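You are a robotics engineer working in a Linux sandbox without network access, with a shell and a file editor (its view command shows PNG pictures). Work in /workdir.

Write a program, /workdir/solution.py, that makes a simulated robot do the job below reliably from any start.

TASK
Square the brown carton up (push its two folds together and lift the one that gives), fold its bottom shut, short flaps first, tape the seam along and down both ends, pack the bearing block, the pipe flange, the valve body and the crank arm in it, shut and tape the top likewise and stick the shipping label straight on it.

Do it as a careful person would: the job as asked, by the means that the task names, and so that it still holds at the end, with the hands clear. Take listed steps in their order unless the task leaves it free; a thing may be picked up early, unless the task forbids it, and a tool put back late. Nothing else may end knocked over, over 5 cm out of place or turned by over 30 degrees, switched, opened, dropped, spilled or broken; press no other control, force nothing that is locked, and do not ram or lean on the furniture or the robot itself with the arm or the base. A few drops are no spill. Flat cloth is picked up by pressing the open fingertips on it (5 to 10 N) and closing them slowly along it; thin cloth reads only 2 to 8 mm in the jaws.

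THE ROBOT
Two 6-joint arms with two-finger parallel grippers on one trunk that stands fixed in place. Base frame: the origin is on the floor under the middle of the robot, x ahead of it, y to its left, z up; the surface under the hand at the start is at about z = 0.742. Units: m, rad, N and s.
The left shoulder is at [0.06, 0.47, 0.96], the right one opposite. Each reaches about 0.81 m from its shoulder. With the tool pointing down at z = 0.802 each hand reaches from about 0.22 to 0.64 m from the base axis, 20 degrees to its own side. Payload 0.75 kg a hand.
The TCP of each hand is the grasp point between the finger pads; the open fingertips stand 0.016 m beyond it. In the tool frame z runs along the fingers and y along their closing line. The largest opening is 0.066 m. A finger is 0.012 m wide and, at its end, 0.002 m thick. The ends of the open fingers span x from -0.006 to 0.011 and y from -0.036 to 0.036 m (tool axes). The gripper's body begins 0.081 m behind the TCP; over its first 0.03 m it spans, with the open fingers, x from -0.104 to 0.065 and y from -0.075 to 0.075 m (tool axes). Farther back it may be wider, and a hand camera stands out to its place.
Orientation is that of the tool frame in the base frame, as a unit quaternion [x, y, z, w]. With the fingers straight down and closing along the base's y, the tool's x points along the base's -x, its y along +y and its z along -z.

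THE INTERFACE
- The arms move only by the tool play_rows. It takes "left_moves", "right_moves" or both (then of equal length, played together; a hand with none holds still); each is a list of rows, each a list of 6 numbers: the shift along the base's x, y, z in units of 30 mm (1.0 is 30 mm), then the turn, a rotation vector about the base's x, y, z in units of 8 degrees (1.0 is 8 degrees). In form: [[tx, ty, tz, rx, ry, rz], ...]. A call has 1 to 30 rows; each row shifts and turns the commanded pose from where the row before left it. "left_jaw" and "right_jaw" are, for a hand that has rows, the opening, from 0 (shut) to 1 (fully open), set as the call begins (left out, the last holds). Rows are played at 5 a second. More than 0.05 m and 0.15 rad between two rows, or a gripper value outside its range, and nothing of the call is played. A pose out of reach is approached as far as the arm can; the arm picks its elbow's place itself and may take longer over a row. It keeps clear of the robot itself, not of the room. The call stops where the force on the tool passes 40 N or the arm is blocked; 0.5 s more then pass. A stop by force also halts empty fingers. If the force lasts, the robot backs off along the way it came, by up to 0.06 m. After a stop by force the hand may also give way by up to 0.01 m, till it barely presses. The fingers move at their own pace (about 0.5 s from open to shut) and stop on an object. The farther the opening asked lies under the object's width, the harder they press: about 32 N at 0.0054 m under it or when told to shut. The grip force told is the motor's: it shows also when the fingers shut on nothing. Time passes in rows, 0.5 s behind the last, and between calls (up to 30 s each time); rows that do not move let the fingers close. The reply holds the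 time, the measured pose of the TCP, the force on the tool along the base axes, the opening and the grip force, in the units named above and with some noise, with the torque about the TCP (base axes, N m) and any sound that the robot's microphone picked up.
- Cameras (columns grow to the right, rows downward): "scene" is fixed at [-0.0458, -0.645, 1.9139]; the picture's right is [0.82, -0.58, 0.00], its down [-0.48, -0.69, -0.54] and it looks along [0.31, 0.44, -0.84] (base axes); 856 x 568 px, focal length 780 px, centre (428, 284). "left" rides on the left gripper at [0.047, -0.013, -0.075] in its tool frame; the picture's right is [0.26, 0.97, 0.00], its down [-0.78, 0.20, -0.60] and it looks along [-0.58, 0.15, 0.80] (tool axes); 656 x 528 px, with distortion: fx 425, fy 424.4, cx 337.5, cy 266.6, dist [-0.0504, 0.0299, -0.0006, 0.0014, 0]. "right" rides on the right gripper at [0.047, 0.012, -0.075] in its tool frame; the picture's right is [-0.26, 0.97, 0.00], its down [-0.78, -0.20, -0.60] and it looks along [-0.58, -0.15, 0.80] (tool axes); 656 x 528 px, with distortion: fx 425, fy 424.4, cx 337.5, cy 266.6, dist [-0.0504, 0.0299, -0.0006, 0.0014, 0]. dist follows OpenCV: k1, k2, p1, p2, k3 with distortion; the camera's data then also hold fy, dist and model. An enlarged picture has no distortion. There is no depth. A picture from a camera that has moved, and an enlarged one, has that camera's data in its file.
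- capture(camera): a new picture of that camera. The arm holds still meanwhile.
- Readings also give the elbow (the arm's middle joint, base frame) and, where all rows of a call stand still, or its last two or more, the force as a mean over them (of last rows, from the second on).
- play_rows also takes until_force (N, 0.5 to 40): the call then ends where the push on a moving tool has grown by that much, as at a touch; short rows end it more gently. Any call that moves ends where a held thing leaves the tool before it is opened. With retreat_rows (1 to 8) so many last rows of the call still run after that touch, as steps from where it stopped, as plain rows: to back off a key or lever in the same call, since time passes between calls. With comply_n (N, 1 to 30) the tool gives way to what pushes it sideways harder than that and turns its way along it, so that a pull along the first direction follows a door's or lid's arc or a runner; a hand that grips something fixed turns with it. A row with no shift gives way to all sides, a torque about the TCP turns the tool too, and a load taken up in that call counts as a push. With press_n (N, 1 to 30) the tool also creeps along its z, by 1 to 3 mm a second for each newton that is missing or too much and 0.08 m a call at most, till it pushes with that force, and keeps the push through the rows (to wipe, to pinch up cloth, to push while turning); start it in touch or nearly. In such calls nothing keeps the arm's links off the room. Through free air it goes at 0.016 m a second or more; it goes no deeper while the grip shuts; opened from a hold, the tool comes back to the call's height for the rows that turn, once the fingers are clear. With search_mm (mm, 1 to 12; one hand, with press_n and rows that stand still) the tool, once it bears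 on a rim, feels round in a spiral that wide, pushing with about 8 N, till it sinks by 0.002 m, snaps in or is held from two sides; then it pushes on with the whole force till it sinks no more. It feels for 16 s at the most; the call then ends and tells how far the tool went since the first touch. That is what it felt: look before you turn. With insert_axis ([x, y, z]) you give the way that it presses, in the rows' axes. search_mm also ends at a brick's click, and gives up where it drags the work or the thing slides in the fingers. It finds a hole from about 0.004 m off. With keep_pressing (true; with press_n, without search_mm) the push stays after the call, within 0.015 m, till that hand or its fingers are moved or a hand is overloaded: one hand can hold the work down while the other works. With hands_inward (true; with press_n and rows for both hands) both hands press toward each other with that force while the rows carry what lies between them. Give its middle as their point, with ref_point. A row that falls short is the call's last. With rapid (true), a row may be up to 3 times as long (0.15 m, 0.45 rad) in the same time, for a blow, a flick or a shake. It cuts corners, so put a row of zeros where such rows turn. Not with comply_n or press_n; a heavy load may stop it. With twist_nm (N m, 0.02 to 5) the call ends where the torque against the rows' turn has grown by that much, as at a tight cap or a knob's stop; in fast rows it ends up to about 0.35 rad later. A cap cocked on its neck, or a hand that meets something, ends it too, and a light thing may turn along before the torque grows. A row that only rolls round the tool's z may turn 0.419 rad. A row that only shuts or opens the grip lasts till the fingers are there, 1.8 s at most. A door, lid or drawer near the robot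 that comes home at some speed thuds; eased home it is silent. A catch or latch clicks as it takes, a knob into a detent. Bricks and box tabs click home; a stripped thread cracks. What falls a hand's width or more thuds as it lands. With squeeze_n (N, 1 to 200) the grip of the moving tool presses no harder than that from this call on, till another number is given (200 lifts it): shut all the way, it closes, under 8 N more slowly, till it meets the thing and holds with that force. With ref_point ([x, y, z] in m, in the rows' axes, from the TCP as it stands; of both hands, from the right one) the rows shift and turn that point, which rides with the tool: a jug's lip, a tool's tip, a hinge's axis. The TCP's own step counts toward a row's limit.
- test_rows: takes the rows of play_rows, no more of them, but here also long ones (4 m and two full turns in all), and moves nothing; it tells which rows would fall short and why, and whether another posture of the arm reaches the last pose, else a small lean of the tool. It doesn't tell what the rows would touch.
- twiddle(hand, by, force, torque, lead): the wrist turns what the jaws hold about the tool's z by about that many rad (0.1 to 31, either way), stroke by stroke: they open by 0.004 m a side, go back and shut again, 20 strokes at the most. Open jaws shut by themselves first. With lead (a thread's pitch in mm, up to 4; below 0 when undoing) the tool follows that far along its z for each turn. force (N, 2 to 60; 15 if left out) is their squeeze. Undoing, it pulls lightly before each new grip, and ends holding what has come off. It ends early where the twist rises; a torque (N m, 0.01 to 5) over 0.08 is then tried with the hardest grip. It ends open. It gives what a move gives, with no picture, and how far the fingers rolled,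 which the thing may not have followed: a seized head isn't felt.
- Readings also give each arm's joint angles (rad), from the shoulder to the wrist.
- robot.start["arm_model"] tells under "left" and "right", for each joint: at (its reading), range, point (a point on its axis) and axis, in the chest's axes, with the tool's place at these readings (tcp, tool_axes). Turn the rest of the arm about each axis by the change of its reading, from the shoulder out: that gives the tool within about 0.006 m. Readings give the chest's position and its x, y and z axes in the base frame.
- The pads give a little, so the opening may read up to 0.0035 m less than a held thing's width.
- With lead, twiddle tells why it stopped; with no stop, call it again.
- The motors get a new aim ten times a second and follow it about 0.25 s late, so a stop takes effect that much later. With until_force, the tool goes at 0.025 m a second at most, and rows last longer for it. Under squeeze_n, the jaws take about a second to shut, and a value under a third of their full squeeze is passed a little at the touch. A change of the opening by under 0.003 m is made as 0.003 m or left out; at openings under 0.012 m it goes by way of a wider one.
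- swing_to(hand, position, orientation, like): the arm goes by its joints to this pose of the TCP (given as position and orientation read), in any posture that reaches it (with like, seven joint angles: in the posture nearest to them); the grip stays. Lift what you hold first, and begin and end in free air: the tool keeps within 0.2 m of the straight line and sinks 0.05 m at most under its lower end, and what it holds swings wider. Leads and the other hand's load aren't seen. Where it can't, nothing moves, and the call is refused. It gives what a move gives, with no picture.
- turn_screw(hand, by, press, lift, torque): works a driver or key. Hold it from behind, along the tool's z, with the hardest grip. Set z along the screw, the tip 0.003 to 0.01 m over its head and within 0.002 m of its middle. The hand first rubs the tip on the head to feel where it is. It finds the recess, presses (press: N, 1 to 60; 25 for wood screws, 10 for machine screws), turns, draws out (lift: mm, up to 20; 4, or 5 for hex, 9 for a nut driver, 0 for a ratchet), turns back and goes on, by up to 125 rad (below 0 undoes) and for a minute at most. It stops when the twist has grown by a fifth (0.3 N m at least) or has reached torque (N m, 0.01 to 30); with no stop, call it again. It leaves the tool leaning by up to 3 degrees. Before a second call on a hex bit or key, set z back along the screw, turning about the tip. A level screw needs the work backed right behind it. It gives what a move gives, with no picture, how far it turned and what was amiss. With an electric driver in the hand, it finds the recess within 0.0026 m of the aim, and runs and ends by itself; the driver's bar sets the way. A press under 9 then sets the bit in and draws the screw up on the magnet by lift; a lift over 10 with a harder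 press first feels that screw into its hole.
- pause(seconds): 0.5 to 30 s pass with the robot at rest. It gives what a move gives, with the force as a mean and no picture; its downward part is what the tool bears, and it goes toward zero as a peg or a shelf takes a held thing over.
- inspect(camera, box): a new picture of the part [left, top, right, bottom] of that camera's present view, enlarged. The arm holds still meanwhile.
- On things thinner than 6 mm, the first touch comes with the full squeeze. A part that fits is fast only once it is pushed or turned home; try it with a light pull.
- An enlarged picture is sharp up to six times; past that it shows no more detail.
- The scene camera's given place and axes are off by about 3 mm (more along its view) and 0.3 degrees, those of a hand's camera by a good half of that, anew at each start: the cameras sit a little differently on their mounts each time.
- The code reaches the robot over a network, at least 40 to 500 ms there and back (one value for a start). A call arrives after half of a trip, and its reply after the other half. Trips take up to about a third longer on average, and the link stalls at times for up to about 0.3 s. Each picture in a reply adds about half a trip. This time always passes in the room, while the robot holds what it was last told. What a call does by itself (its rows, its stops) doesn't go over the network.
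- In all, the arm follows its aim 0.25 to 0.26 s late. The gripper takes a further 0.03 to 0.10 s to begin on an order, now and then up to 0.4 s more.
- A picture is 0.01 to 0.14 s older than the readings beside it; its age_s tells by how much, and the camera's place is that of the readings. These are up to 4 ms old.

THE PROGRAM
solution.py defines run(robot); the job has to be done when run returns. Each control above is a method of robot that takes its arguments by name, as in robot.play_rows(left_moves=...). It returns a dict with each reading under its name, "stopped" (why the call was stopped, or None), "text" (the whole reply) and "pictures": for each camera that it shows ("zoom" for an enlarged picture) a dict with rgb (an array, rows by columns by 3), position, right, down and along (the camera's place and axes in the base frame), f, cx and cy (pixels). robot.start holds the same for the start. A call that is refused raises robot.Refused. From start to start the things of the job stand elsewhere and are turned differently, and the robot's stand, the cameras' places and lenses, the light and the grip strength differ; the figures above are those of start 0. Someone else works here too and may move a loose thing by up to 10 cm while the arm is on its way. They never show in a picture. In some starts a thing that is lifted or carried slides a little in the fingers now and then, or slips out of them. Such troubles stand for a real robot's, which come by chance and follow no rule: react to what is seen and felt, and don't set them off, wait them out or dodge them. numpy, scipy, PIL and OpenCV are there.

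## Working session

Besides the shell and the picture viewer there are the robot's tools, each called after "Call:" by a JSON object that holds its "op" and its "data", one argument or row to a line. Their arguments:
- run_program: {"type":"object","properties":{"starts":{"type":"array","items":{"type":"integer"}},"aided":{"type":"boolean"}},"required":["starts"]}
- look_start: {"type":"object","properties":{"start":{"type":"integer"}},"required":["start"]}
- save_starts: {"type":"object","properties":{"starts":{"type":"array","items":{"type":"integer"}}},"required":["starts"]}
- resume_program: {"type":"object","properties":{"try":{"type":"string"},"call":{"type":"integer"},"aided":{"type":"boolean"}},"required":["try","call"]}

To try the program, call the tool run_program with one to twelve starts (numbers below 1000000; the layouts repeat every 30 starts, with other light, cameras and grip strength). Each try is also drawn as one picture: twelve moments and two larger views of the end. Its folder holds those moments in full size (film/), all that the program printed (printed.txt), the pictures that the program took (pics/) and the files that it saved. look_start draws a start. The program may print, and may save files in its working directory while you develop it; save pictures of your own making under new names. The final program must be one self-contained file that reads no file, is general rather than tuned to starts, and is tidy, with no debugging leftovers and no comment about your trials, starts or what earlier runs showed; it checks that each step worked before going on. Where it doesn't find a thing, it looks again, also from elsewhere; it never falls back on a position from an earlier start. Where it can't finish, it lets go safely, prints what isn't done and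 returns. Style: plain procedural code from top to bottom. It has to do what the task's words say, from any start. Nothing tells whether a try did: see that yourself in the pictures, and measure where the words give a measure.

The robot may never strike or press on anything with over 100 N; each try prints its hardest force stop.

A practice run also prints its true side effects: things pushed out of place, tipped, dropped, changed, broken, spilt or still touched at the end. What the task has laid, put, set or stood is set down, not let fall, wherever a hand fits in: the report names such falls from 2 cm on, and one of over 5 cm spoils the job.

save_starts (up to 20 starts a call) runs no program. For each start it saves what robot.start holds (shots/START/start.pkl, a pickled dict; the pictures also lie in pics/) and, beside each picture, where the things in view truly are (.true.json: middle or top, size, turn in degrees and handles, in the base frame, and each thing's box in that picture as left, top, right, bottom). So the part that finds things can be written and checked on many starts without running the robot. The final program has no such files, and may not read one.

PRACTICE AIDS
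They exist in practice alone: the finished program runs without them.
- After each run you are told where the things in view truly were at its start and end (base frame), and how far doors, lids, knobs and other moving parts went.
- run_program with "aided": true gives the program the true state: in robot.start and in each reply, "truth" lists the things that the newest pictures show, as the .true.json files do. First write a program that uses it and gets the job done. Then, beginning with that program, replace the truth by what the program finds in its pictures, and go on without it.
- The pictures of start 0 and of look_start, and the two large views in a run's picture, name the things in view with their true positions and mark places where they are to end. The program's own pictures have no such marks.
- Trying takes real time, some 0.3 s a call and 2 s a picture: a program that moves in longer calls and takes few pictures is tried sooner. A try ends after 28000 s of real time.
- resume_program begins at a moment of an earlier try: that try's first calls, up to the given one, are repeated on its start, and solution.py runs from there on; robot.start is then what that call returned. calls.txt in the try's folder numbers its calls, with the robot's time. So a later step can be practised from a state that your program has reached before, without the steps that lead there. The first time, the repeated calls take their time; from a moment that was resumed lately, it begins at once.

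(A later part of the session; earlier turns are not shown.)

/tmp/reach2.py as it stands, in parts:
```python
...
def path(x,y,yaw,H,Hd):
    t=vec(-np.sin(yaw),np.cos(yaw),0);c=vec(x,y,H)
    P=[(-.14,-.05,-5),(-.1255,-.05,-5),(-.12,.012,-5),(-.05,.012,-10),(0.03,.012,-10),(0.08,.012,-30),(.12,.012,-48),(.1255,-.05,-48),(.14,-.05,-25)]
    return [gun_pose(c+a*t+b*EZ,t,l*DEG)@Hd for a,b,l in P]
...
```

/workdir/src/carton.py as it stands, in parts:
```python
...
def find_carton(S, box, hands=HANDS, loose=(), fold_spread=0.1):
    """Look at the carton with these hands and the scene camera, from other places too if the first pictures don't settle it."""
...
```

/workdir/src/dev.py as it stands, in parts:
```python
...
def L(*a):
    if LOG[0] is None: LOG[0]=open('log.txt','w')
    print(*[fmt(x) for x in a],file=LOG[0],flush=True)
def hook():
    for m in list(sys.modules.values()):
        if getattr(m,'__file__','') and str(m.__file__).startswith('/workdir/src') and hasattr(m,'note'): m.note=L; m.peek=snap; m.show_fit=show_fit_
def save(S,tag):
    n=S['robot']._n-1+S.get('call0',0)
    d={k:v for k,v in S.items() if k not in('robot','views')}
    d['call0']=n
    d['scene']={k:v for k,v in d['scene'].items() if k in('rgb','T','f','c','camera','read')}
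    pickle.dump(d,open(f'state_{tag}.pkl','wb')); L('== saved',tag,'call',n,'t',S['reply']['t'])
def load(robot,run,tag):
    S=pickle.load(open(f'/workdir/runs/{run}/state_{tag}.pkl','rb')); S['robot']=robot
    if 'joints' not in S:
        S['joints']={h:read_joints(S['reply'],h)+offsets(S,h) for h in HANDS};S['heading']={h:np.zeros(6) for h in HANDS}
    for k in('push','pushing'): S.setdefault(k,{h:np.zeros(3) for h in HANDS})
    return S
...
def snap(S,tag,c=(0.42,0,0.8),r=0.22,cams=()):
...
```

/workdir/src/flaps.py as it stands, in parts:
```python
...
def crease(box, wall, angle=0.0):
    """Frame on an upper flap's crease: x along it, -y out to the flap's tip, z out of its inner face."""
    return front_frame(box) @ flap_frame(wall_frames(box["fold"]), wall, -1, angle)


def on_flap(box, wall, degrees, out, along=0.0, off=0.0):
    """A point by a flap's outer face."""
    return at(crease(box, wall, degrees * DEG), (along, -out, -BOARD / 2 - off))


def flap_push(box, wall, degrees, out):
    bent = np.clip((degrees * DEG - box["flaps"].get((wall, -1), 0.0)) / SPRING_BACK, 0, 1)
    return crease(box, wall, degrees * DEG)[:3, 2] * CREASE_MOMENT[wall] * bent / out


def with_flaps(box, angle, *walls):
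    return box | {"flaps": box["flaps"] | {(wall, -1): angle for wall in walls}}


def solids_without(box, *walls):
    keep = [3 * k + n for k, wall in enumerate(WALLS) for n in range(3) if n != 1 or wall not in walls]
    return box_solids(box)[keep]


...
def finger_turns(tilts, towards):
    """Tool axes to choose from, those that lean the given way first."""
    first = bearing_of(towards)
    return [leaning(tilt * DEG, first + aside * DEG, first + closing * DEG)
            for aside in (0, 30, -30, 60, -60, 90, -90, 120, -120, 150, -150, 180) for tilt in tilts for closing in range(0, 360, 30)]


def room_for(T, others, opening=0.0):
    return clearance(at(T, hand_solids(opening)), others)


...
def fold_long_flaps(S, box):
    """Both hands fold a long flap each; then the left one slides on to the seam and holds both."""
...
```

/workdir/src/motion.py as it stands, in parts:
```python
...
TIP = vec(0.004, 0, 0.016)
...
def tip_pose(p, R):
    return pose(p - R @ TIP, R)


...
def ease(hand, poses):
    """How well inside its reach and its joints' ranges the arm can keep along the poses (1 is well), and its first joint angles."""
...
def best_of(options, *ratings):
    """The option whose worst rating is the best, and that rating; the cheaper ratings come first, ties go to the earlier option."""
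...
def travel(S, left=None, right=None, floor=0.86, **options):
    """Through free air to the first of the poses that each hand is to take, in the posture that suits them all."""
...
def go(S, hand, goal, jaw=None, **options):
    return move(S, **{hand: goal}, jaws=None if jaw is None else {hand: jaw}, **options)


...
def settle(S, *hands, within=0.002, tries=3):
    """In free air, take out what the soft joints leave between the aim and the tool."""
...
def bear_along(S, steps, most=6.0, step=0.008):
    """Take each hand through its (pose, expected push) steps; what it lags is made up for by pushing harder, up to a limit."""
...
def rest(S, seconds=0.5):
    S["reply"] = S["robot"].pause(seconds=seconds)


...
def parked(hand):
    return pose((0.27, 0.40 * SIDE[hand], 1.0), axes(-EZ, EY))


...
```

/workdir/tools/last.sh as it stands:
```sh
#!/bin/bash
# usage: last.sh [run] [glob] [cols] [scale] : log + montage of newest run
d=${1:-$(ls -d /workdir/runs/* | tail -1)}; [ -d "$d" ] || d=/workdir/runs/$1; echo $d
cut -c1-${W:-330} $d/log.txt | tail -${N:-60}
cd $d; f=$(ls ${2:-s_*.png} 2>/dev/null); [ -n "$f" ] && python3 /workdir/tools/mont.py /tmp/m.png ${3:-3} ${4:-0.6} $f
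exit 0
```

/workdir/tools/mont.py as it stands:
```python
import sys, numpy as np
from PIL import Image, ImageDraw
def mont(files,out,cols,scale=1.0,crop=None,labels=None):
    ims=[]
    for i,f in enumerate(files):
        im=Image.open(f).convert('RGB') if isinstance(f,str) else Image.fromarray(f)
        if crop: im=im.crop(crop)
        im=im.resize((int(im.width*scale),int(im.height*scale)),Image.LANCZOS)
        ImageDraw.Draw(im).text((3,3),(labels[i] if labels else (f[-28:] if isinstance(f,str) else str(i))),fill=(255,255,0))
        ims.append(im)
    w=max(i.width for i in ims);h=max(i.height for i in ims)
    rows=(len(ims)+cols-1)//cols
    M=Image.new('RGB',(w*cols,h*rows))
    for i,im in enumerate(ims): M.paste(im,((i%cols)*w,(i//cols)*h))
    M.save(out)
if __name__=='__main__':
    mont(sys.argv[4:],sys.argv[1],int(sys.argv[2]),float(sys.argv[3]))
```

Call:
{"op": "resume_program", "data": {
  "try": "029_start8",
  "call": 121,
  "aided": true
}}

```text
start 8: the program ran to its end; ended at 225 s after 25 calls; force stops 1, the hardest at 41 N; side effects: none; picture: runs/040_start8/film.png
truly, at the start (base frame, m): brown carton middle [0.447, 0.015, 0.744], turned -75.0 degrees; bearing block middle [0.4, 0.297, 0.754], turned 110.0 degrees; brown carton inside top [0.404, 0.003, 0.82], turned -75.0 degrees; pipe flange middle [0.323, -0.298, 0.757], turned 79.0 degrees; valve body middle [0.474, 0.313, 0.757], turned -98.0 degrees; crank arm middle [0.445, -0.506, 0.752], turned -4.0 degrees; shipping label middle [0.586, 0.265, 0.815], turned -107.0 degrees; brown carton back bottom flap middle [0.4, -0.153, 0.753], turned to 0.0 degrees (shut 90.0, open 0.0); brown carton front bottom flap middle [0.361, -0.008, 0.744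], turned to 0.0 degrees (shut 90.0, open 0.0); brown carton left wall middle [0.438, 0.049, 0.75], turned to 2.0 degrees (shut 90.0, open 0.0); brown carton left bottom flap middle [0.356, 0.027, 0.75], turned to 0.0 degrees (shut 90.0, open 0.0); brown carton back wall middle [0.485, -0.13, 0.753], turned to 178.0 degrees (shut 90.0, open 0.0); brown carton left top flap middle [0.52, 0.07, 0.75], turned to 0.0 degrees (shut 90.0, open 0.0); label feeder middle [0.611, 0.258, 0.777], turned -107.0 degrees; brown carton front top flap middle [0.533, 0.037, 0.744], turned to 0.0 degrees (shut 90.0, open 0.0); brown carton back top flap middle [0.571, -0.107, 0.753], turned to 0.0 degrees (shut 90.0, open 0.0)
truly, at the end (base frame, m): brown carton middle [0.434, 0.05, 0.868], turned 150.0 degrees; bearing block middle [0.4, 0.297, 0.754], turned 110.0 degrees; pipe flange middle [0.323, -0.298, 0.757], turned 79.0 degrees; valve body middle [0.474, 0.313, 0.757], turned -98.0 degrees; crank arm middle [0.445, -0.506, 0.752], turned -4.0 degrees; shipping label middle [0.586, 0.265, 0.815], turned -107.0 degrees; brown carton back bottom flap middle [0.353, -0.081, 0.957], turned to -1.4 degrees (shut 90.0, open 0.0); brown carton right bottom flap middle [0.326, 0.023, 0.932], turned to 64.0 degrees (shut 90.0, open 0.0); brown carton front bottom flap middle [0.435, 0.051, 0.957], turned to -0.9 degrees (shut 90.0, open 0.0); brown carton right wall middle [0.297, 0.041, 0.868], turned to 88.3 degrees (shut 90.0, open 0.0); brown carton back wall middle [0.354, -0.081, 0.868], turned to 91.7 degrees (shut 90.0, open 0.0); brown carton left bottom flap middle [0.46, -0.052, 0.929], turned to 69.3 degrees (shut 90.0, open 0.0); brown carton right top flap middle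 [0.297, 0.041, 0.783], turned to 0.3 degrees (shut 90.0, open 0.0); brown carton left wall middle [0.491, -0.071, 0.868], turned to 88.3 degrees (shut 90.0, open 0.0); brown carton back top flap middle [0.353, -0.081, 0.78], turned to -1.1 degrees (shut 90.0, open 0.0); brown carton front top flap middle [0.432, 0.046, 0.78], turned to 6.5 degrees (shut 90.0, open 0.0)
truly, parts that move: brown carton back bottom flap turns from 90 (shut) to 0 (open) degrees: 0 at the start, -5.7 to 0.1 on the way, -1.4 at the end; brown carton front bottom flap turns from 90 (shut) to 0 (open) degrees: 0 at the start, -4.8 to 1.2 on the way, -0.9 at the end; brown carton left wall turns from 90 (shut) to 0 (open) degrees: 2 at the start, 2 to 88.4 on the way, 88.3 at the end; brown carton left bottom flap turns from 90 (shut) to 0 (open) degrees: 0 at the start, 0 to 96.9 on the way, 69.3 at the end; brown carton back wall turns from 90 (shut) to 0 (open) degrees: 178 at the start, 91.6 to 178 on the way, 91.7 at the end; brown carton left top flap turns from 90 (shut) to 0 (open) degrees: 0 at the start, -0.2 to 0 on the way, -0.2 at the end; brown carton front top flap turns from 90 (shut) to 0 (open) degrees: 0 at the start, 0 to 6.5 on the way, 6.5 at the end; brown carton back top flap turns from 90 (shut) to 0 (open) degrees: 0 at the start, -1.1 to 0 on the way, -1.1 at the end
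```

```bash
cd /workdir; W=200 tools/last.sh "" "s_*.png" 3 0.5
```

```text
/workdir/runs/040_start8
short right 0.6914 [0.3524, 0.203, -0.9135] [-0.8281, 0.5224, -0.2034] [0.04, 0.0249, 0.0261]
short left 0.0755 [0.1802, 0.1038, -0.9781] [-0.8561, 0.5063, -0.104] [-0.02, 0.0249, 0.0261]
start carton [0.418, 0.032, 0.868] 150.0 90 fbf=1.2 kw=93.9 lw=86.1 rw=86.1
bear left 0 [0.0, 0.0, 0.0] [-0.8148, -1.6912, 1.0635]
bear right 0 [0.0, 0.0, 0.0] [-2.0733, 2.1224, -2.429]
bear left 1 [0.7106, -0.7444, 0.0211] [2.4172, 1.2766, 2.2373]
bear right 1 [-0.8698, 0.6732, -0.7319] [-4.5491, 4.0545, -1.7312]
bear left 2 [1.5284, -0.9078, -0.0855] [3.0557, 0.687, 0.7747]
bear right 2 [-1.9139, 1.3724, -1.7186] [-2.3693, 4.0078, 1.53]
bear left 3 [2.2571, -1.1614, -0.9735] [-0.1038, 0.8026, -0.9369]
bear right 3 [-2.3821, 2.089, -2.517] [-2.8865, 4.1986, -0.9355]
45 carton [0.427, 0.03, 0.868] 149.0 90 fbf=-2.1 kbf=-1.7 kw=95.6 lbf=44.8 lw=84.4 rbf=41.4 rw=84.4
bear left 0 [1.5737, -0.9106, -3.1492] [-5.0488, -2.1914, -3.0061]
bear right 0 [-1.5737, 0.9106, -3.1492] [-6.6311, 10.5419, 1.72]
bear left 1 [0.3969, -0.683, -4.7069] [-7.6014, -4.247, -9.3663]
bear right 1 [-1.1454, 1.9431, -3.8921] [-2.4019, 5.2631, -3.8804]
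bear left 2 [-1.2074, -0.685, -8.4591] [-11.1578, -2.7364, -15.9013]
bear right 2 [0.0891, 2.4435, -6.4257] [4.625, -3.7886, -14.4365]
90 carton [0.437, 0.059, 0.865] 152.0 89 fbf=-4.7 kbf=-4.1 kw=93.8 lbf=73.6 lw=86.2 rbf=68.4 rw=86.2
bear left 0 [-1.7831, 1.0318, -6.3404] [-8.7771, -1.8534, -20.3026]
bear right 0 [1.7831, -1.0318, -6.3404] [9.8797, -8.2618, -22.3251]
stopped stopped in row 2 (right hand): the force on the tool passed its limit at 41 N (the readings are from after the stop) (hand on the other arm); the commanded pose is now the measured one
bent carton [0.432, 0.052, 0.868] 149.0 90 fbf=-1 kbf=-1.5 kw=91.7 lbf=94.2 lw=88.3 rbf=93.4 rw=88.3
free carton [0.434, 0.05, 0.868] 150.0 90 kbf=-1.4 kw=91.7 lbf=69.3 lw=88.3 rbf=64 rw=88.3
carton fit [0.3978, -0.0176] 60.2101 88.1973 [84.5526, 85.0] 0.9154
== saved short call 146 t 224.4
```

View /tmp/m.png

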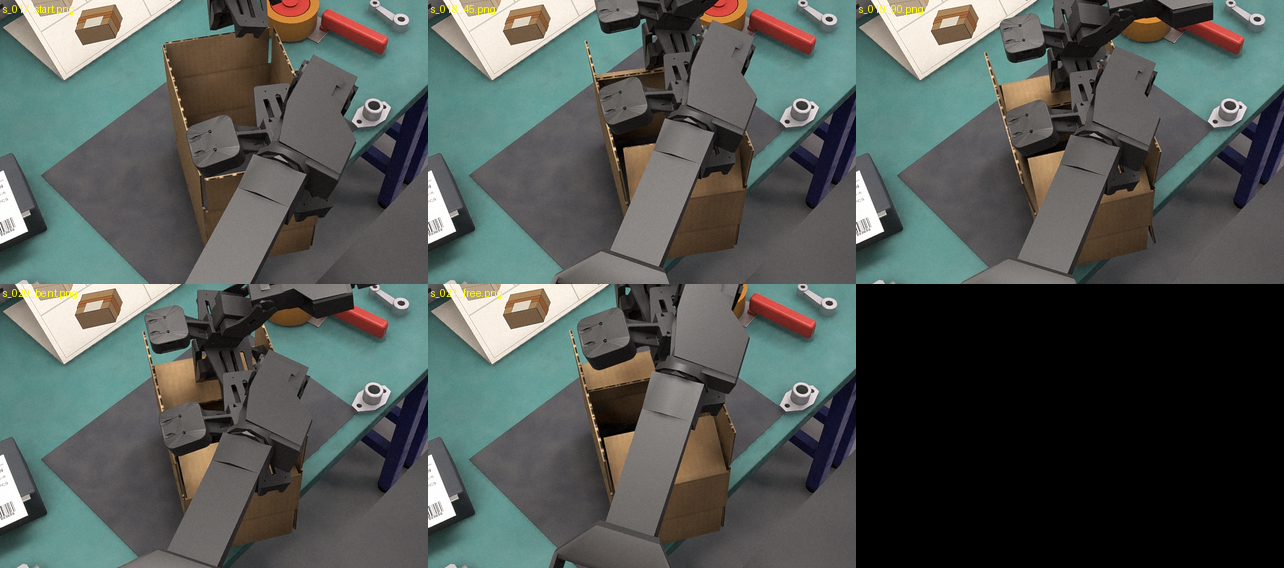

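```bash
cd /workdir
cat > solution.py <<'E'
import sys; sys.path[:0]=['/workdir/src','/workdir/tools']
from flaps import *
from dev import *
import time
hook()
def steps_for(box,wall,R,along):
    marks = ((0, 0.115, -0.03), (50, 0.045, 0.01),(65,0.038,0.002), (90, 0.033, 0), (108, 0.030, 0), (124, 0.032, 0), (138, 0.036, 0.001))
    return [(tip_pose(on_flap(box, wall, a, out, along, off), R), flap_push(box, wall, a, out)) for a, out, off in marks]
def run(robot):
    S=load(robot,'040_start8','short')
    box=with_flaps(S['box'],66*DEG,'left','right')
    import carton,flaps; carton.peek=lambda *a:None
    def pk(S,tag): snap(S,tag,c=(0.4,-0.02,0.88),r=0.16)
    flaps.peek=pk
    others=solids_without(box,'left','right')
    for hand in ('right','left'):
        options=[steps_for(box,hand,R,along) for R in finger_turns((12,18,24,30),crease(box,hand)[:3,2]) if abs(R[:,1]@crease(box,hand)[:3,2])>0.8 and ease(hand,[tip_pose(on_flap(box,hand,90,0.03),R)])[0]>0.3 for along in (0,.02,-.02,.04,-.04)]
        st,score=best_of(options,lambda s:ease(hand,[T for T,_ in s[::2]])[0]/0.5,lambda s:room_for(s[-1][0],others)/0.01)
        L(hand,score,st[0][0][:3,2],st[0][0][:3,1],at(inv(crease(box,hand)),at(st[-1][0],TIP)))
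        other=HANDS[1-HANDS.index(hand)]
        travel(S,**{hand:[T for T,_ in st],other:parked(other)},floor=1.02,jaws={hand:0.0})
        go(S,hand,st[1][0],step=0.02); settle(S,hand)
        bear_along(S,{hand:st[2:]+st[-1:]})
        pk(S,'bent'); rest(S,12); pk(S,'held')
        S['push'][hand]=np.zeros(3)
        go(S,hand,[st[3][0],st[1][0],st[0][0]],step=0.015)
        pk(S,'free')
    box=find_carton(S,with_flaps(box,85*DEG,'left','right'))
    save(S,'short')
    fold_long_flaps(S,box)
    save(S,'long')
E
```

```text
(no output)
```

Call:
{"op": "resume_program", "data": {
  "try": "040_start8",
  "call": 146,
  "aided": true
}}

```text
start 8: the program ran to its end; ended at 316 s after 57 calls; force stops 1, the hardest at 41 N; side effects: ct box front bottom is still touched; ct box back bottom is still touched; picture: runs/041_start8/film.png
truly, at the start (base frame, m): brown carton middle [0.447, 0.015, 0.744], turned -75.0 degrees; bearing block middle [0.4, 0.297, 0.754], turned 110.0 degrees; brown carton inside top [0.404, 0.003, 0.82], turned -75.0 degrees; pipe flange middle [0.323, -0.298, 0.757], turned 79.0 degrees; valve body middle [0.474, 0.313, 0.757], turned -98.0 degrees; crank arm middle [0.445, -0.506, 0.752], turned -4.0 degrees; shipping label middle [0.586, 0.265, 0.815], turned -107.0 degrees; brown carton back bottom flap middle [0.4, -0.153, 0.753], turned to 0.0 degrees (shut 90.0, open 0.0); brown carton front bottom flap middle [0.361, -0.008, 0.744], turned to 0.0 degrees (shut 90.0, open 0.0); brown carton left wall middle [0.438, 0.049, 0.75], turned to 2.0 degrees (shut 90.0, open 0.0); brown carton left bottom flap middle [0.356, 0.027, 0.75], turned to 0.0 degrees (shut 90.0, open 0.0); brown carton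 back wall middle [0.485, -0.13, 0.753], turned to 178.0 degrees (shut 90.0, open 0.0); brown carton left top flap middle [0.52, 0.07, 0.75], turned to 0.0 degrees (shut 90.0, open 0.0); label feeder middle [0.611, 0.258, 0.777], turned -107.0 degrees; brown carton front top flap middle [0.533, 0.037, 0.744], turned to 0.0 degrees (shut 90.0, open 0.0); brown carton back top flap middle [0.571, -0.107, 0.753], turned to 0.0 degrees (shut 90.0, open 0.0)
truly, at the end (base frame, m): brown carton middle [0.426, 0.065, 0.868], turned 160.0 degrees; bearing block middle [0.4, 0.297, 0.754], turned 110.0 degrees; pipe flange middle [0.323, -0.298, 0.757], turned 79.0 degrees; valve body middle [0.474, 0.313, 0.757], turned -98.0 degrees; crank arm middle [0.445, -0.506, 0.752], turned -4.0 degrees; shipping label middle [0.586, 0.265, 0.815], turned -107.0 degrees; brown carton right bottom flap middle [0.331, 0.018, 0.915], turned to 90.2 degrees (shut 90.0, open 0.0); brown carton front bottom flap middle [0.413, 0.029, 0.919], turned to 90.3 degrees (shut 90.0, open 0.0); brown carton right wall middle [0.295, 0.031, 0.868], turned to 90.5 degrees (shut 90.0, open 0.0); brown carton back bottom flap middle [0.387, -0.045, 0.93], turned to 73.1 degrees (shut 90.0, open 0.0); brown carton back wall middle [0.375, -0.08, 0.868], turned to 89.5 degrees (shut 90.0, open 0.0); brown carton left bottom flap middle [0.47, -0.033, 0.915], turned to 90.3 degrees (shut 90.0, open 0.0); brown carton right top flap middle [0.295, 0.031, 0.783], turned to 0.2 degrees (shut 90.0, open 0.0); brown carton front top flap middle [0.425, 0.062, 0.78], turned to 4.9 degrees (shut 90.0, open 0.0); brown carton back top flap middle [0.376, -0.076, 0.779], turned to 5.5 degrees (shut 90.0,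 open 0.0); brown carton left wall middle [0.506, -0.045, 0.868], turned to 90.5 degrees (shut 90.0, open 0.0)
truly, parts that move: brown carton back bottom flap turns from 90 (shut) to 0 (open) degrees: 0 at the start, -5.7 to 90.3 on the way, 73.1 at the end; brown carton front bottom flap turns from 90 (shut) to 0 (open) degrees: 0 at the start, -4.8 to 90.3 on the way, 90.3 at the end; brown carton left wall turns from 90 (shut) to 0 (open) degrees: 2 at the start, 2 to 91.3 on the way, 90.5 at the end; brown carton left bottom flap turns from 90 (shut) to 0 (open) degrees: 0 at the start, 0 to 139.2 on the way, 90.3 at the end; brown carton back wall turns from 90 (shut) to 0 (open) degrees: 178 at the start, 88.6 to 178 on the way, 89.5 at the end; brown carton left top flap turns from 90 (shut) to 0 (open) degrees: 0 at the start, -0.2 to 0 on the way, -0.2 at the end; brown carton front top flap turns from 90 (shut) to 0 (open) degrees: 0 at the start, 0 to 7.6 on the way, 4.9 at the end; brown carton back top flap turns from 90 (shut) to 0 (open) degrees: 0 at the start, -1.1 to 5.5 on the way, 5.5 at the end
```

```bash
cd /workdir; W=200 N=80 tools/last.sh "" "s_*.png" 4 0.45
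```

```text
/workdir/runs/041_start8
right 0.7573 [0.4398, 0.2379, -0.866] [-0.7929, 0.5557, -0.25] [0.04, 0.0249, 0.0261]
bear right 0 [0.0, 0.0, 0.0] [-0.0602, 1.3934, -0.1483]
bear right 1 [0.1619, 0.2776, -2.6505] [2.4716, 0.449, -0.0493]
bear right 2 [2.0044, -0.1323, -4.9407] [-3.3628, 8.0444, 4.1645]
bear right 3 [3.7607, -0.1761, -4.9005] [-11.1966, 14.2175, 1.3226]
bear right 4 [3.6676, 0.9105, -3.3737] [-11.3152, 11.9019, -4.2688]
bear right 5 [3.0175, 2.1483, -4.3003] [-4.6226, 5.9246, -0.9451]
bent carton [0.445, 0.045, 0.868] 147.0 90 ftf=7.4 kbf=-1.4 kw=91.7 lbf=137.7 lw=88.3 rbf=63.9
held carton [0.445, 0.045, 0.868] 147.0 90 ftf=7.4 kbf=-1.4 kw=91.7 lbf=139.2 lw=88.3 rbf=63.9
free carton [0.45, 0.043, 0.868] 147.0 90 ftf=6.5 kbf=-1.4 kw=91.9 lbf=83.6 lw=88.1 rbf=63.9 rw=88.1
left 0.2904 [-0.1089, -0.1771, -0.9781] [0.8518, -0.5239, 0.0] [0.02, 0.0249, 0.0261]
bear left 0 [0.0, 0.0, 0.0] [1.97, 0.3976, -0.1758]
bear left 1 [0.253, -0.0669, -2.6182] [1.5718, 0.5006, -1.2569]
bear left 2 [-0.8433, 0.6973, -5.05] [5.2711, 0.4205, -2.2363]
bear left 3 [-1.7776, 1.3486, -6.2113] [7.9003, -1.1822, -3.6591]
bear left 4 [-1.0449, 0.6477, -5.9085] [7.794, -1.0348, -0.3527]
bear left 5 [0.1215, -0.1721, -6.2562] [5.9353, -0.5338, 1.0333]
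bent carton [0.433, 0.05, 0.881] 146.0 92 ftf=7.2 kbf=-1.4 kw=91.9 lbf=83.5 rbf=135.7 rw=88.1
held carton [0.432, 0.051, 0.882] 146.0 92 ftf=7.2 kbf=-1.4 kw=91.9 lbf=83.5 rbf=137.2 rw=88.1
free carton [0.439, 0.048, 0.868] 143.0 90 kbf=-1.4 kw=92.1 lbf=83.4 lw=87.9 rbf=82.9 rw=87.9
carton fit [0.3943, -0.0151] 53.2366 88.1527 [] 0.9082
== saved short call 182 t 291.4
long 1.0 1.0 [0.5665, -0.4232, -0.7071] [0.0692, 0.5837, -0.809] [0.579, 0.6369, 0.509] [-0.02, -0.0018, 0.054]
start carton [0.439, 0.048, 0.868] 143.0 90 ftf=6.4 kbf=-1.4 kw=92.1 lbf=83.4 lw=87.9 rbf=82.9 rw=87.9
bear left 0 [0.0, 0.0, 0.0] [-0.1971, -1.4101, -0.7024]
bear right 0 [0.0, 0.0, 0.0] [0.7019, 2.0786, 2.0189]
bear left 1 [-0.5539, -1.2499, -0.5583] [-3.4076, -4.7821, -0.2739]
bear right 1 [0.9131, 1.4501, -0.0054] [-1.8087, 2.9789, 2.2682]
bear left 2 [-1.3144, -2.7044, -1.6801] [-3.8611, -4.571, -0.2239]
bear right 2 [1.352, 2.7167, -0.4925] [-2.85, 4.0434, 0.632]
bear left 3 [-1.9078, -3.6909, -3.2359] [-5.9523, -6.2259, -2.4599]
bear right 3 [1.5185, 3.8839, -1.8514] [-2.8253, 0.8692, -1.4211]
45 carton [0.432, 0.07, 0.869] 160.0 90 fbf=45.9 kbf=41.8 ktf=3 kw=91.5 lbf=87.9 lw=88.5 rbf=87.8 rw=88.5
bear left 0 [-1.4464, -1.936, -4.1858] [4.1049, 2.0555, -1.109]
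bear right 0 [1.4464, 1.936, -4.1858] [-0.1039, -2.5251, -0.8145]
bear left 1 [-0.1287, -1.0761, -5.2191] [4.5797, 3.1861, -0.4514]
bear right 1 [0.5417, 0.3693, -4.9527] [0.0195, -1.6439, 0.6767]
bear left 2 [1.2355, 0.2264, -5.7693] [5.2575, 2.1367, -3.8271]
bear right 2 [-0.4515, -1.2081, -5.1604] [0.1137, -0.7786, -2.6179]
bear left 3 [2.2778, -0.167, -6.7919] [4.8946, 2.4799, -3.7173]
bear right 3 [-0.3969, -1.2623, -5.7417] [0.1101, -0.4558, -2.591]
90 carton [0.426, 0.07, 0.868] 160.0 90 fbf=90.3 ftf=7.6 kbf=90.3 ktf=2.8 kw=88.9 lbf=90 lw=91.1 rbf=90 rw=91.1
both carton [0.426, 0.067, 0.868] 160.0 90 fbf=90.3 ftf=5.9 kbf=90.3 ktf=4.5 kw=89.4 lbf=90.2 lw=90.6 rbf=90.2 rw=90.6
held carton [0.426, 0.065, 0.868] 160.0 90 fbf=90.3 ftf=4.9 kbf=73.1 ktf=5.5 kw=89.5 lbf=90.3 lw=90.5 rbf=90.2 rw=90.5
== saved long call 203 t 315.9
```

View /tmp/m.png

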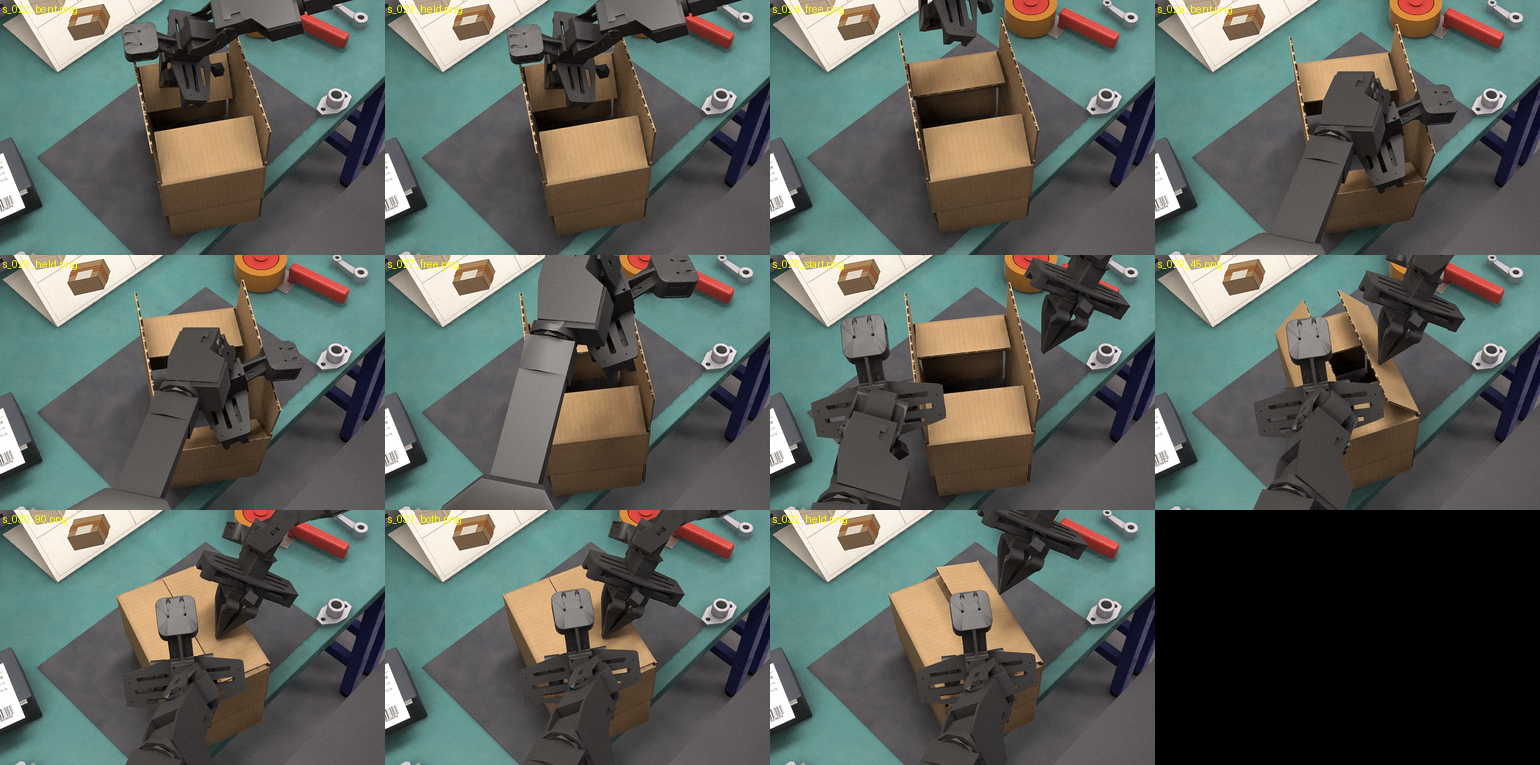

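```bash
cd /workdir
ls runs | tail -14; ls runs/033_start8 runs/034_start8 | head -40; for r in 033 034; do echo == $r; cat runs/${r}_start8/solution.py 2>/dev/null; tail -20 runs/${r}_start8/log.txt | cut -c1-420; done
```

```text
028_start8
029_start8
030_start8
031_start8
032_start8
033_start8
034_start8
035_start8
036_start8
037_start8
038_start8
039_start8
040_start8
041_start8
runs/033_start8:
calls.txt
film
film.png
log.txt
pics
printed.txt
s_005_b190.png
s_006_b130.png
s_91300.png
s_91301.png
s_91900.png
s_91901.png
solution.py

runs/034_start8:
calls.txt
film
film.png
log.txt
pics
printed.txt
s_009_a.png
s_009_a_left.png
s_010_b.png
s_010_b_left.png
s_011_c.png
s_011_c_left.png
s_012_d.png
s_012_d_left.png
solution.py
== 033
import sys; sys.path[:0]=['/workdir/src','/workdir/tools']
from carton import *
from dev import *
import time
hook()
ROLLER=vec(.1415,-.05,.769)
def gun_pose(p,t,lean):
    R=np.column_stack([-EZ,-t,np.cross(EZ,t)])@rz(-lean)
    return pose(p-R@ROLLER,R)
def run(robot):
    S=load(robot,'031_start8','over');Hd=S['Hd']
    for b,q in ((190,(0.40,0.0,0.86)),(130,(0.42,0.0,0.86))):
        q=vec(*q)
        t=vec(np.cos(b*DEG),np.sin(b*DEG),0)
        T=gun_pose(q,t,0)@Hd;L(ease('right',[T]))
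        travel(S,right=T,floor=1.0);settle(S,'right')
        snap(S,'b%d'%b,c=q+0.04*EZ,r=0.07)
        for k,(bear,tilt,d) in enumerate(((-90,40,0.2),(-30,45,0.2),(-150,45,0.2))):
            T=viewing_pose('left',q+0.02*EZ,d,leaning(tilt*DEG,bear*DEG,(bear+90)*DEG))
            e=ease('left',[T]);L(e)
            if e[0]<0.2: continue
            travel(S,left=T);rest(S)
            cv2.imwrite(f's_9{b}{k}.png',robot.inspect(camera='left',box=[128,100,528,422])['pictures']['zoom']['rgb'][...,::-1])
[0.9856, [0.6124, 0.5972, 1.3781, 1.7562, 1.1686, 1.1205]]
[0.9889, [0.6295, 0.3136, 1.7374, 0.8001, 0.81, -1.4281]]
[0.9874, [1.2236, 0.2343, 1.9391, -1.026, 0.5617, 1.4866]]
[-10.09, None]
[0.5385, [0.9483, 0.3127, 1.8629, -2.7157, 0.6513, -0.3542]]
[0.989, [0.6022, 0.3614, 1.6619, 0.7854, 0.8468, -1.4245]]
[0.9878, [1.1743, 0.2542, 1.9087, -1.0038, 0.5326, 1.4282]]
[-10.4258, None]
== 034
import sys; sys.path[:0]=['/workdir/src','/workdir/tools']
from carton import *
from dev import *
import time
hook()
ROLLER=vec(.1415,-.05,.769)
def gun_pose(p,t,lean):
    R=np.column_stack([-EZ,-t,np.cross(EZ,t)])@rz(-lean)
    return pose(p-R@ROLLER,R)
def look2(S,tag,c,r=0.1,cams=()):
    rr=snap(S,tag,c=c,r=r,cams=cams)
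    for t in rr['truth']:
        if 'tape' in t['name']: L('   ',t)
    show(S,tag,['right']);L('   ',S['reply']['text'][-200:].replace('\n','|') if 'sound' in S['reply']['text'] else '', S['reply']['right_torque'])
def run(robot):
    S=load(robot,'031_start8','rolled');Hd=S['Hd']
    t=vec(np.cos(150*DEG),np.sin(150*DEG),0)
    p=vec(0.50,-0.17,0.752+0.012)+0.13*t
    T=viewing_pose('left',p-0.04*t,0.25,leaning(20*DEG,-70*DEG,20*DEG));L(ease('left',[T]))
    travel(S,left=T);rest(S)
    look2(S,'a',p-0.04*t,0.1,['left'])
    S['push']['right']=0*EZ
    go(S,'right',gun_pose(p+0.025*EZ,t,10*DEG)@Hd,step=0.004)
    look2(S,'b',p-0.04*t,0.1,['left'])
    go(S,'right',gun_pose(p+0.025*EZ+0.03*t,t,40*DEG)@Hd,step=0.008,turn=0.05)
    look2(S,'c',p-0.04*t,0.1,['left'])
    go(S,'right',gun_pose(p+0.04*EZ+0.05*t,t,70*DEG)@Hd,step=0.008,turn=0.05)
    look2(S,'d',p-0.04*t,0.1,['left'])
    L(S['reply']['text'])
t: 95.4
left_position: [0.3699, -0.0276, 0.8757]
left_orientation: [0.586, 0.795, -0.078, 0.136]
left_contact_force: [-4.1, 7.2, 1.0]
left_torque: [0.04, 0.12, 0.1]
left_grip_width: 0.0661
left_grasp_force: 0.0
left_joint angles: [0.997, 0.696, 0.0, 1.168, 0.059, 0.97, -0.298]
left_elbow: [0.189, 0.27, 1.1519]
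right_position: [0.5316, -0.192, 0.8698]
right_orientation: [0.681, -0.076, 0.334, -0.647]
right_contact_force: [-2.4, -3.2, 11.0]
right_torque: [-0.26, 0.18, 0.06]
right_grip_width: 0.0217
right_grasp_force: 27.9
right_joint angles: [0.3, 0.784, 0.0, 1.93, 2.429, 1.302, 1.48]
right_elbow: [0.3021, -0.3951, 1.1308]
right joints allow a turn about the tool's z of: [1.571, -4.538]
chest position: [-0.0, 0.0001, 0.9601]
chest axes: [[1.0, 0.0, 0.0], [0.0, 1.0, 0.0], [0.0, 0.0, 1.0]]
```

```bash
cd /workdir; cat runs/030_start8/solution.py; cat runs/031_start8/solution.py; grep -m3 "tape" runs/031_start8/log.txt | cut -c1-700; python3 - <<'E'
import json,glob
d=json.load(open(glob.glob('shots/8/*scene*.true.json')[0] if glob.glob('shots/8/*scene*.true.json') else glob.glob('shots/8/pics/*scene*.true.json')[0]))
for t in (d if isinstance(d,list) else d.get('things',d)):
    if 'tape' in t['name']: print(t)
E
python3 tools/mont.py /tmp/m.png 3 0.6 runs/033_start8/s_*.png
```

```text
import sys; sys.path[:0]=['/workdir/src','/workdir/tools']
from carton import *
from dev import *
import time
hook()
def run(robot):
    S=load(robot,'008_start8','cal')
    go(S,'right',pose((0.42,-0.36,0.95),axes(-EZ,EY)))
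    rest(S)
    r=robot.capture(camera='right');cv2.imwrite('s_000_gun.png',r['pictures']['right']['rgb'][...,::-1])
    for t in r['truth']:
        if 'carton' not in t['name']: L(t)
    g=[t for t in r['truth'] if 'gun' in t['name'] or 'tape' in t['name']][0]
    c=g['centre'];G=pose((c[0],c[1],0),rz(g['yaw']*DEG))
    S['G']=G
    T=G@pose((-0.055,-0.018,0.764),axes(-EZ,EY))
    go(S,'right',shifted(T,0.06*EZ));settle(S,'right')
    snap(S,'above',c=(0.5,-0.35,0.8),r=0.15,cams=['right'])
    save(S,'above')
import sys; sys.path[:0]=['/workdir/src','/workdir/tools']
from carton import *
from dev import *
import time
hook()
ROLLER=vec(.1415,-.05,.769)
def gun_pose(p,t,lean):
    R=np.column_stack([-EZ,-t,np.cross(EZ,t)])@rz(-lean)
    return pose(p-R@ROLLER,R)
def look2(S,tag,c,r=0.1,cams=()):
    rr=snap(S,tag,c=c,r=r,cams=cams)
    for t in rr['truth']:
        if 'tape' in t['name']: L('   ',t)
    show(S,tag,['right']);L('   ',S['reply']['text'][-200:].replace('\n','|') if 'sound' in S['reply']['text'] else '', S['reply']['right_torque'])
def run(robot):
    S=load(robot,'030_start8','above')
    G=S['G'];Hd=pose((-0.055,-0.018,0.764),axes(-EZ,EY))
    go(S,'right',G@Hd,step=0.012);settle(S,'right')
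    set_jaw(S,'right',0,5)
    Hd=inv(G)@tool(S,'right');L(Hd)
    look2(S,'grip',(0.5,-0.35,0.8),0.15,['right'])
    go(S,'right',shifted(S['aim']['right'],0.12*EZ),step=0.012);rest(S)
    look2(S,'lift',(0.5,-0.35,0.88),0.15,['right'])
    t=vec(np.cos(150*DEG),np.sin(150*DEG),0)
    p=vec(0.50,-0.17,0.752+0.012)
    T=gun_pose(p+0.04*EZ,t,10*DEG)@Hd
    travel(S,right=T);settle(S,'right')
    look2(S,'over',p+0.08*EZ,0.16,['right'])
    S['Hd']=Hd
    save(S,'over')
    go(S,'right',gun_pose(p+0.005*EZ,t,10*DEG)@Hd,step=0.01)
    S['push']['right']=-5*EZ
    go(S,'right',gun_pose(p,t,10*DEG)@Hd,step=0.002)
    look2(S,'press',p,0.1,['right'])
    for d in (0.03,0.08,0.13):
        go(S,'right',gun_pose(p+d*t,t,10*DEG)@Hd,step=0.006)
        look2(S,'roll',p+0.06*t,0.1,['right'] if d>0.1 else [])
    save(S,'rolled')
    {'name': 'red tape gun', 'centre': [0.54, -0.381, 0.769], 'size': [0.307, 0.125, 0.058], 'yaw': 7.0, 'tilt': 0, 'foot_top_z': [0.74, 0.798], 'handles': [[0.45, -0.41, 0.769]]}
    {'name': 'red tape gun', 'centre': [0.539, -0.38, 0.844], 'size': [0.307, 0.125, 0.058], 'yaw': 8.0, 'tilt': 33, 'foot_top_z': [0.735, 0.954], 'handles': [[0.465, -0.408, 0.896]]}
    {'name': 'red tape gun', 'centre': [0.562, -0.199, 0.929], 'size': [0.307, 0.125, 0.058], 'yaw': 127.0, 'tilt': 94, 'foot_top_z': [0.765, 1.092], 'handles': [[0.557, -0.205, 1.024]]}
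```

View /tmp/m.png

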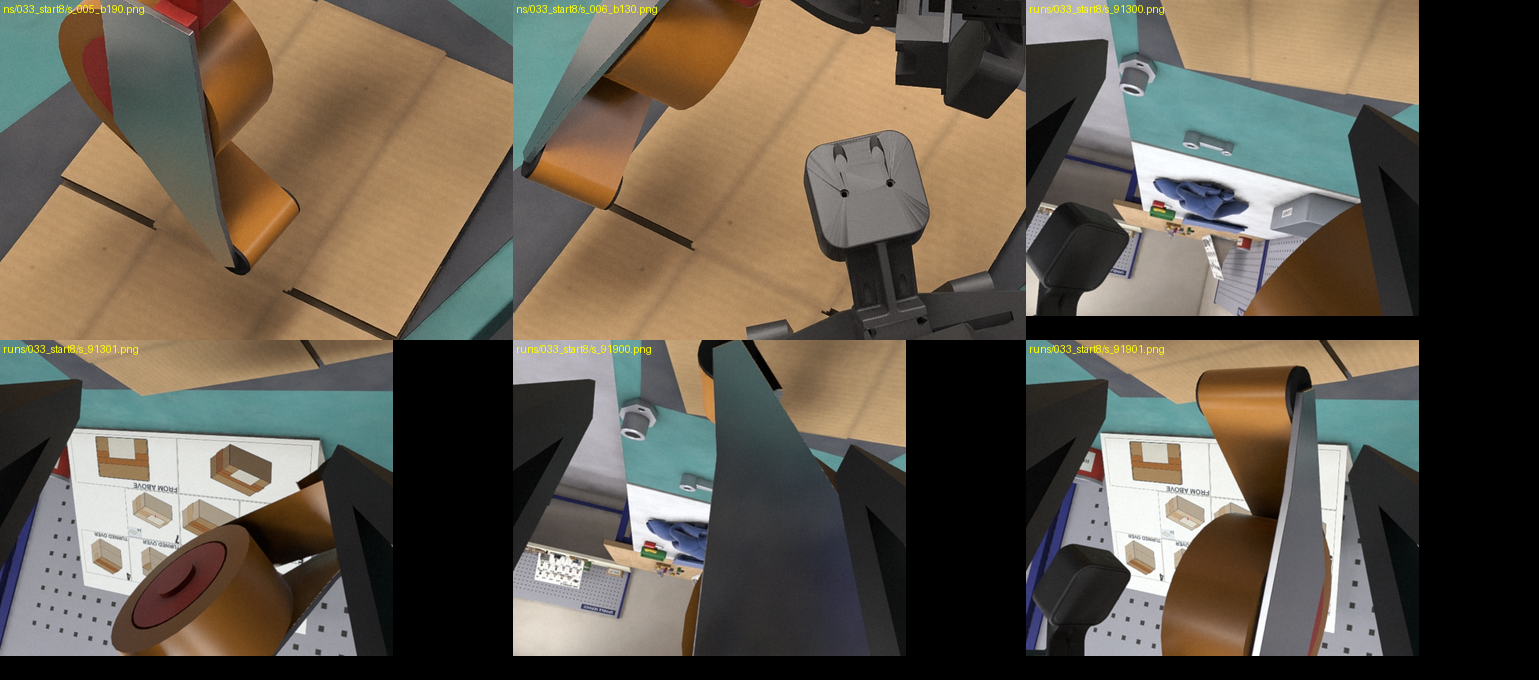

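```bash
cd /workdir; ls runs/030_start8 runs/031_start8/*.png runs/00[1-6]*/*.png | head -60; python3 tools/mont.py /tmp/m.png 2 1.0 runs/030_start8/s_000_gun.png runs/030_start8/s_001_above.png runs/034_start8/s_010_b_left.png runs/034_start8/s_012_d_left.png
```

```text
runs/003_start6/film.png
runs/004_start7/film.png
runs/005_start19/film.png
runs/005_start2/film.png
runs/006_start19/film.png
runs/006_start2/film.png
runs/031_start8/film.png
runs/031_start8/s_002_grip.png
runs/031_start8/s_002_grip_right.png
runs/031_start8/s_003_lift.png
runs/031_start8/s_003_lift_right.png
runs/031_start8/s_004_over.png
runs/031_start8/s_004_over_right.png
runs/031_start8/s_005_press.png
runs/031_start8/s_005_press_right.png
runs/031_start8/s_006_roll.png
runs/031_start8/s_007_roll.png
runs/031_start8/s_008_roll.png
runs/031_start8/s_008_roll_right.png

runs/030_start8:
calls.txt
film
film.png
log.txt
pics
printed.txt
s_000_gun.png
s_001_above.png
s_001_above_right.png
solution.py
state_above.pkl
```

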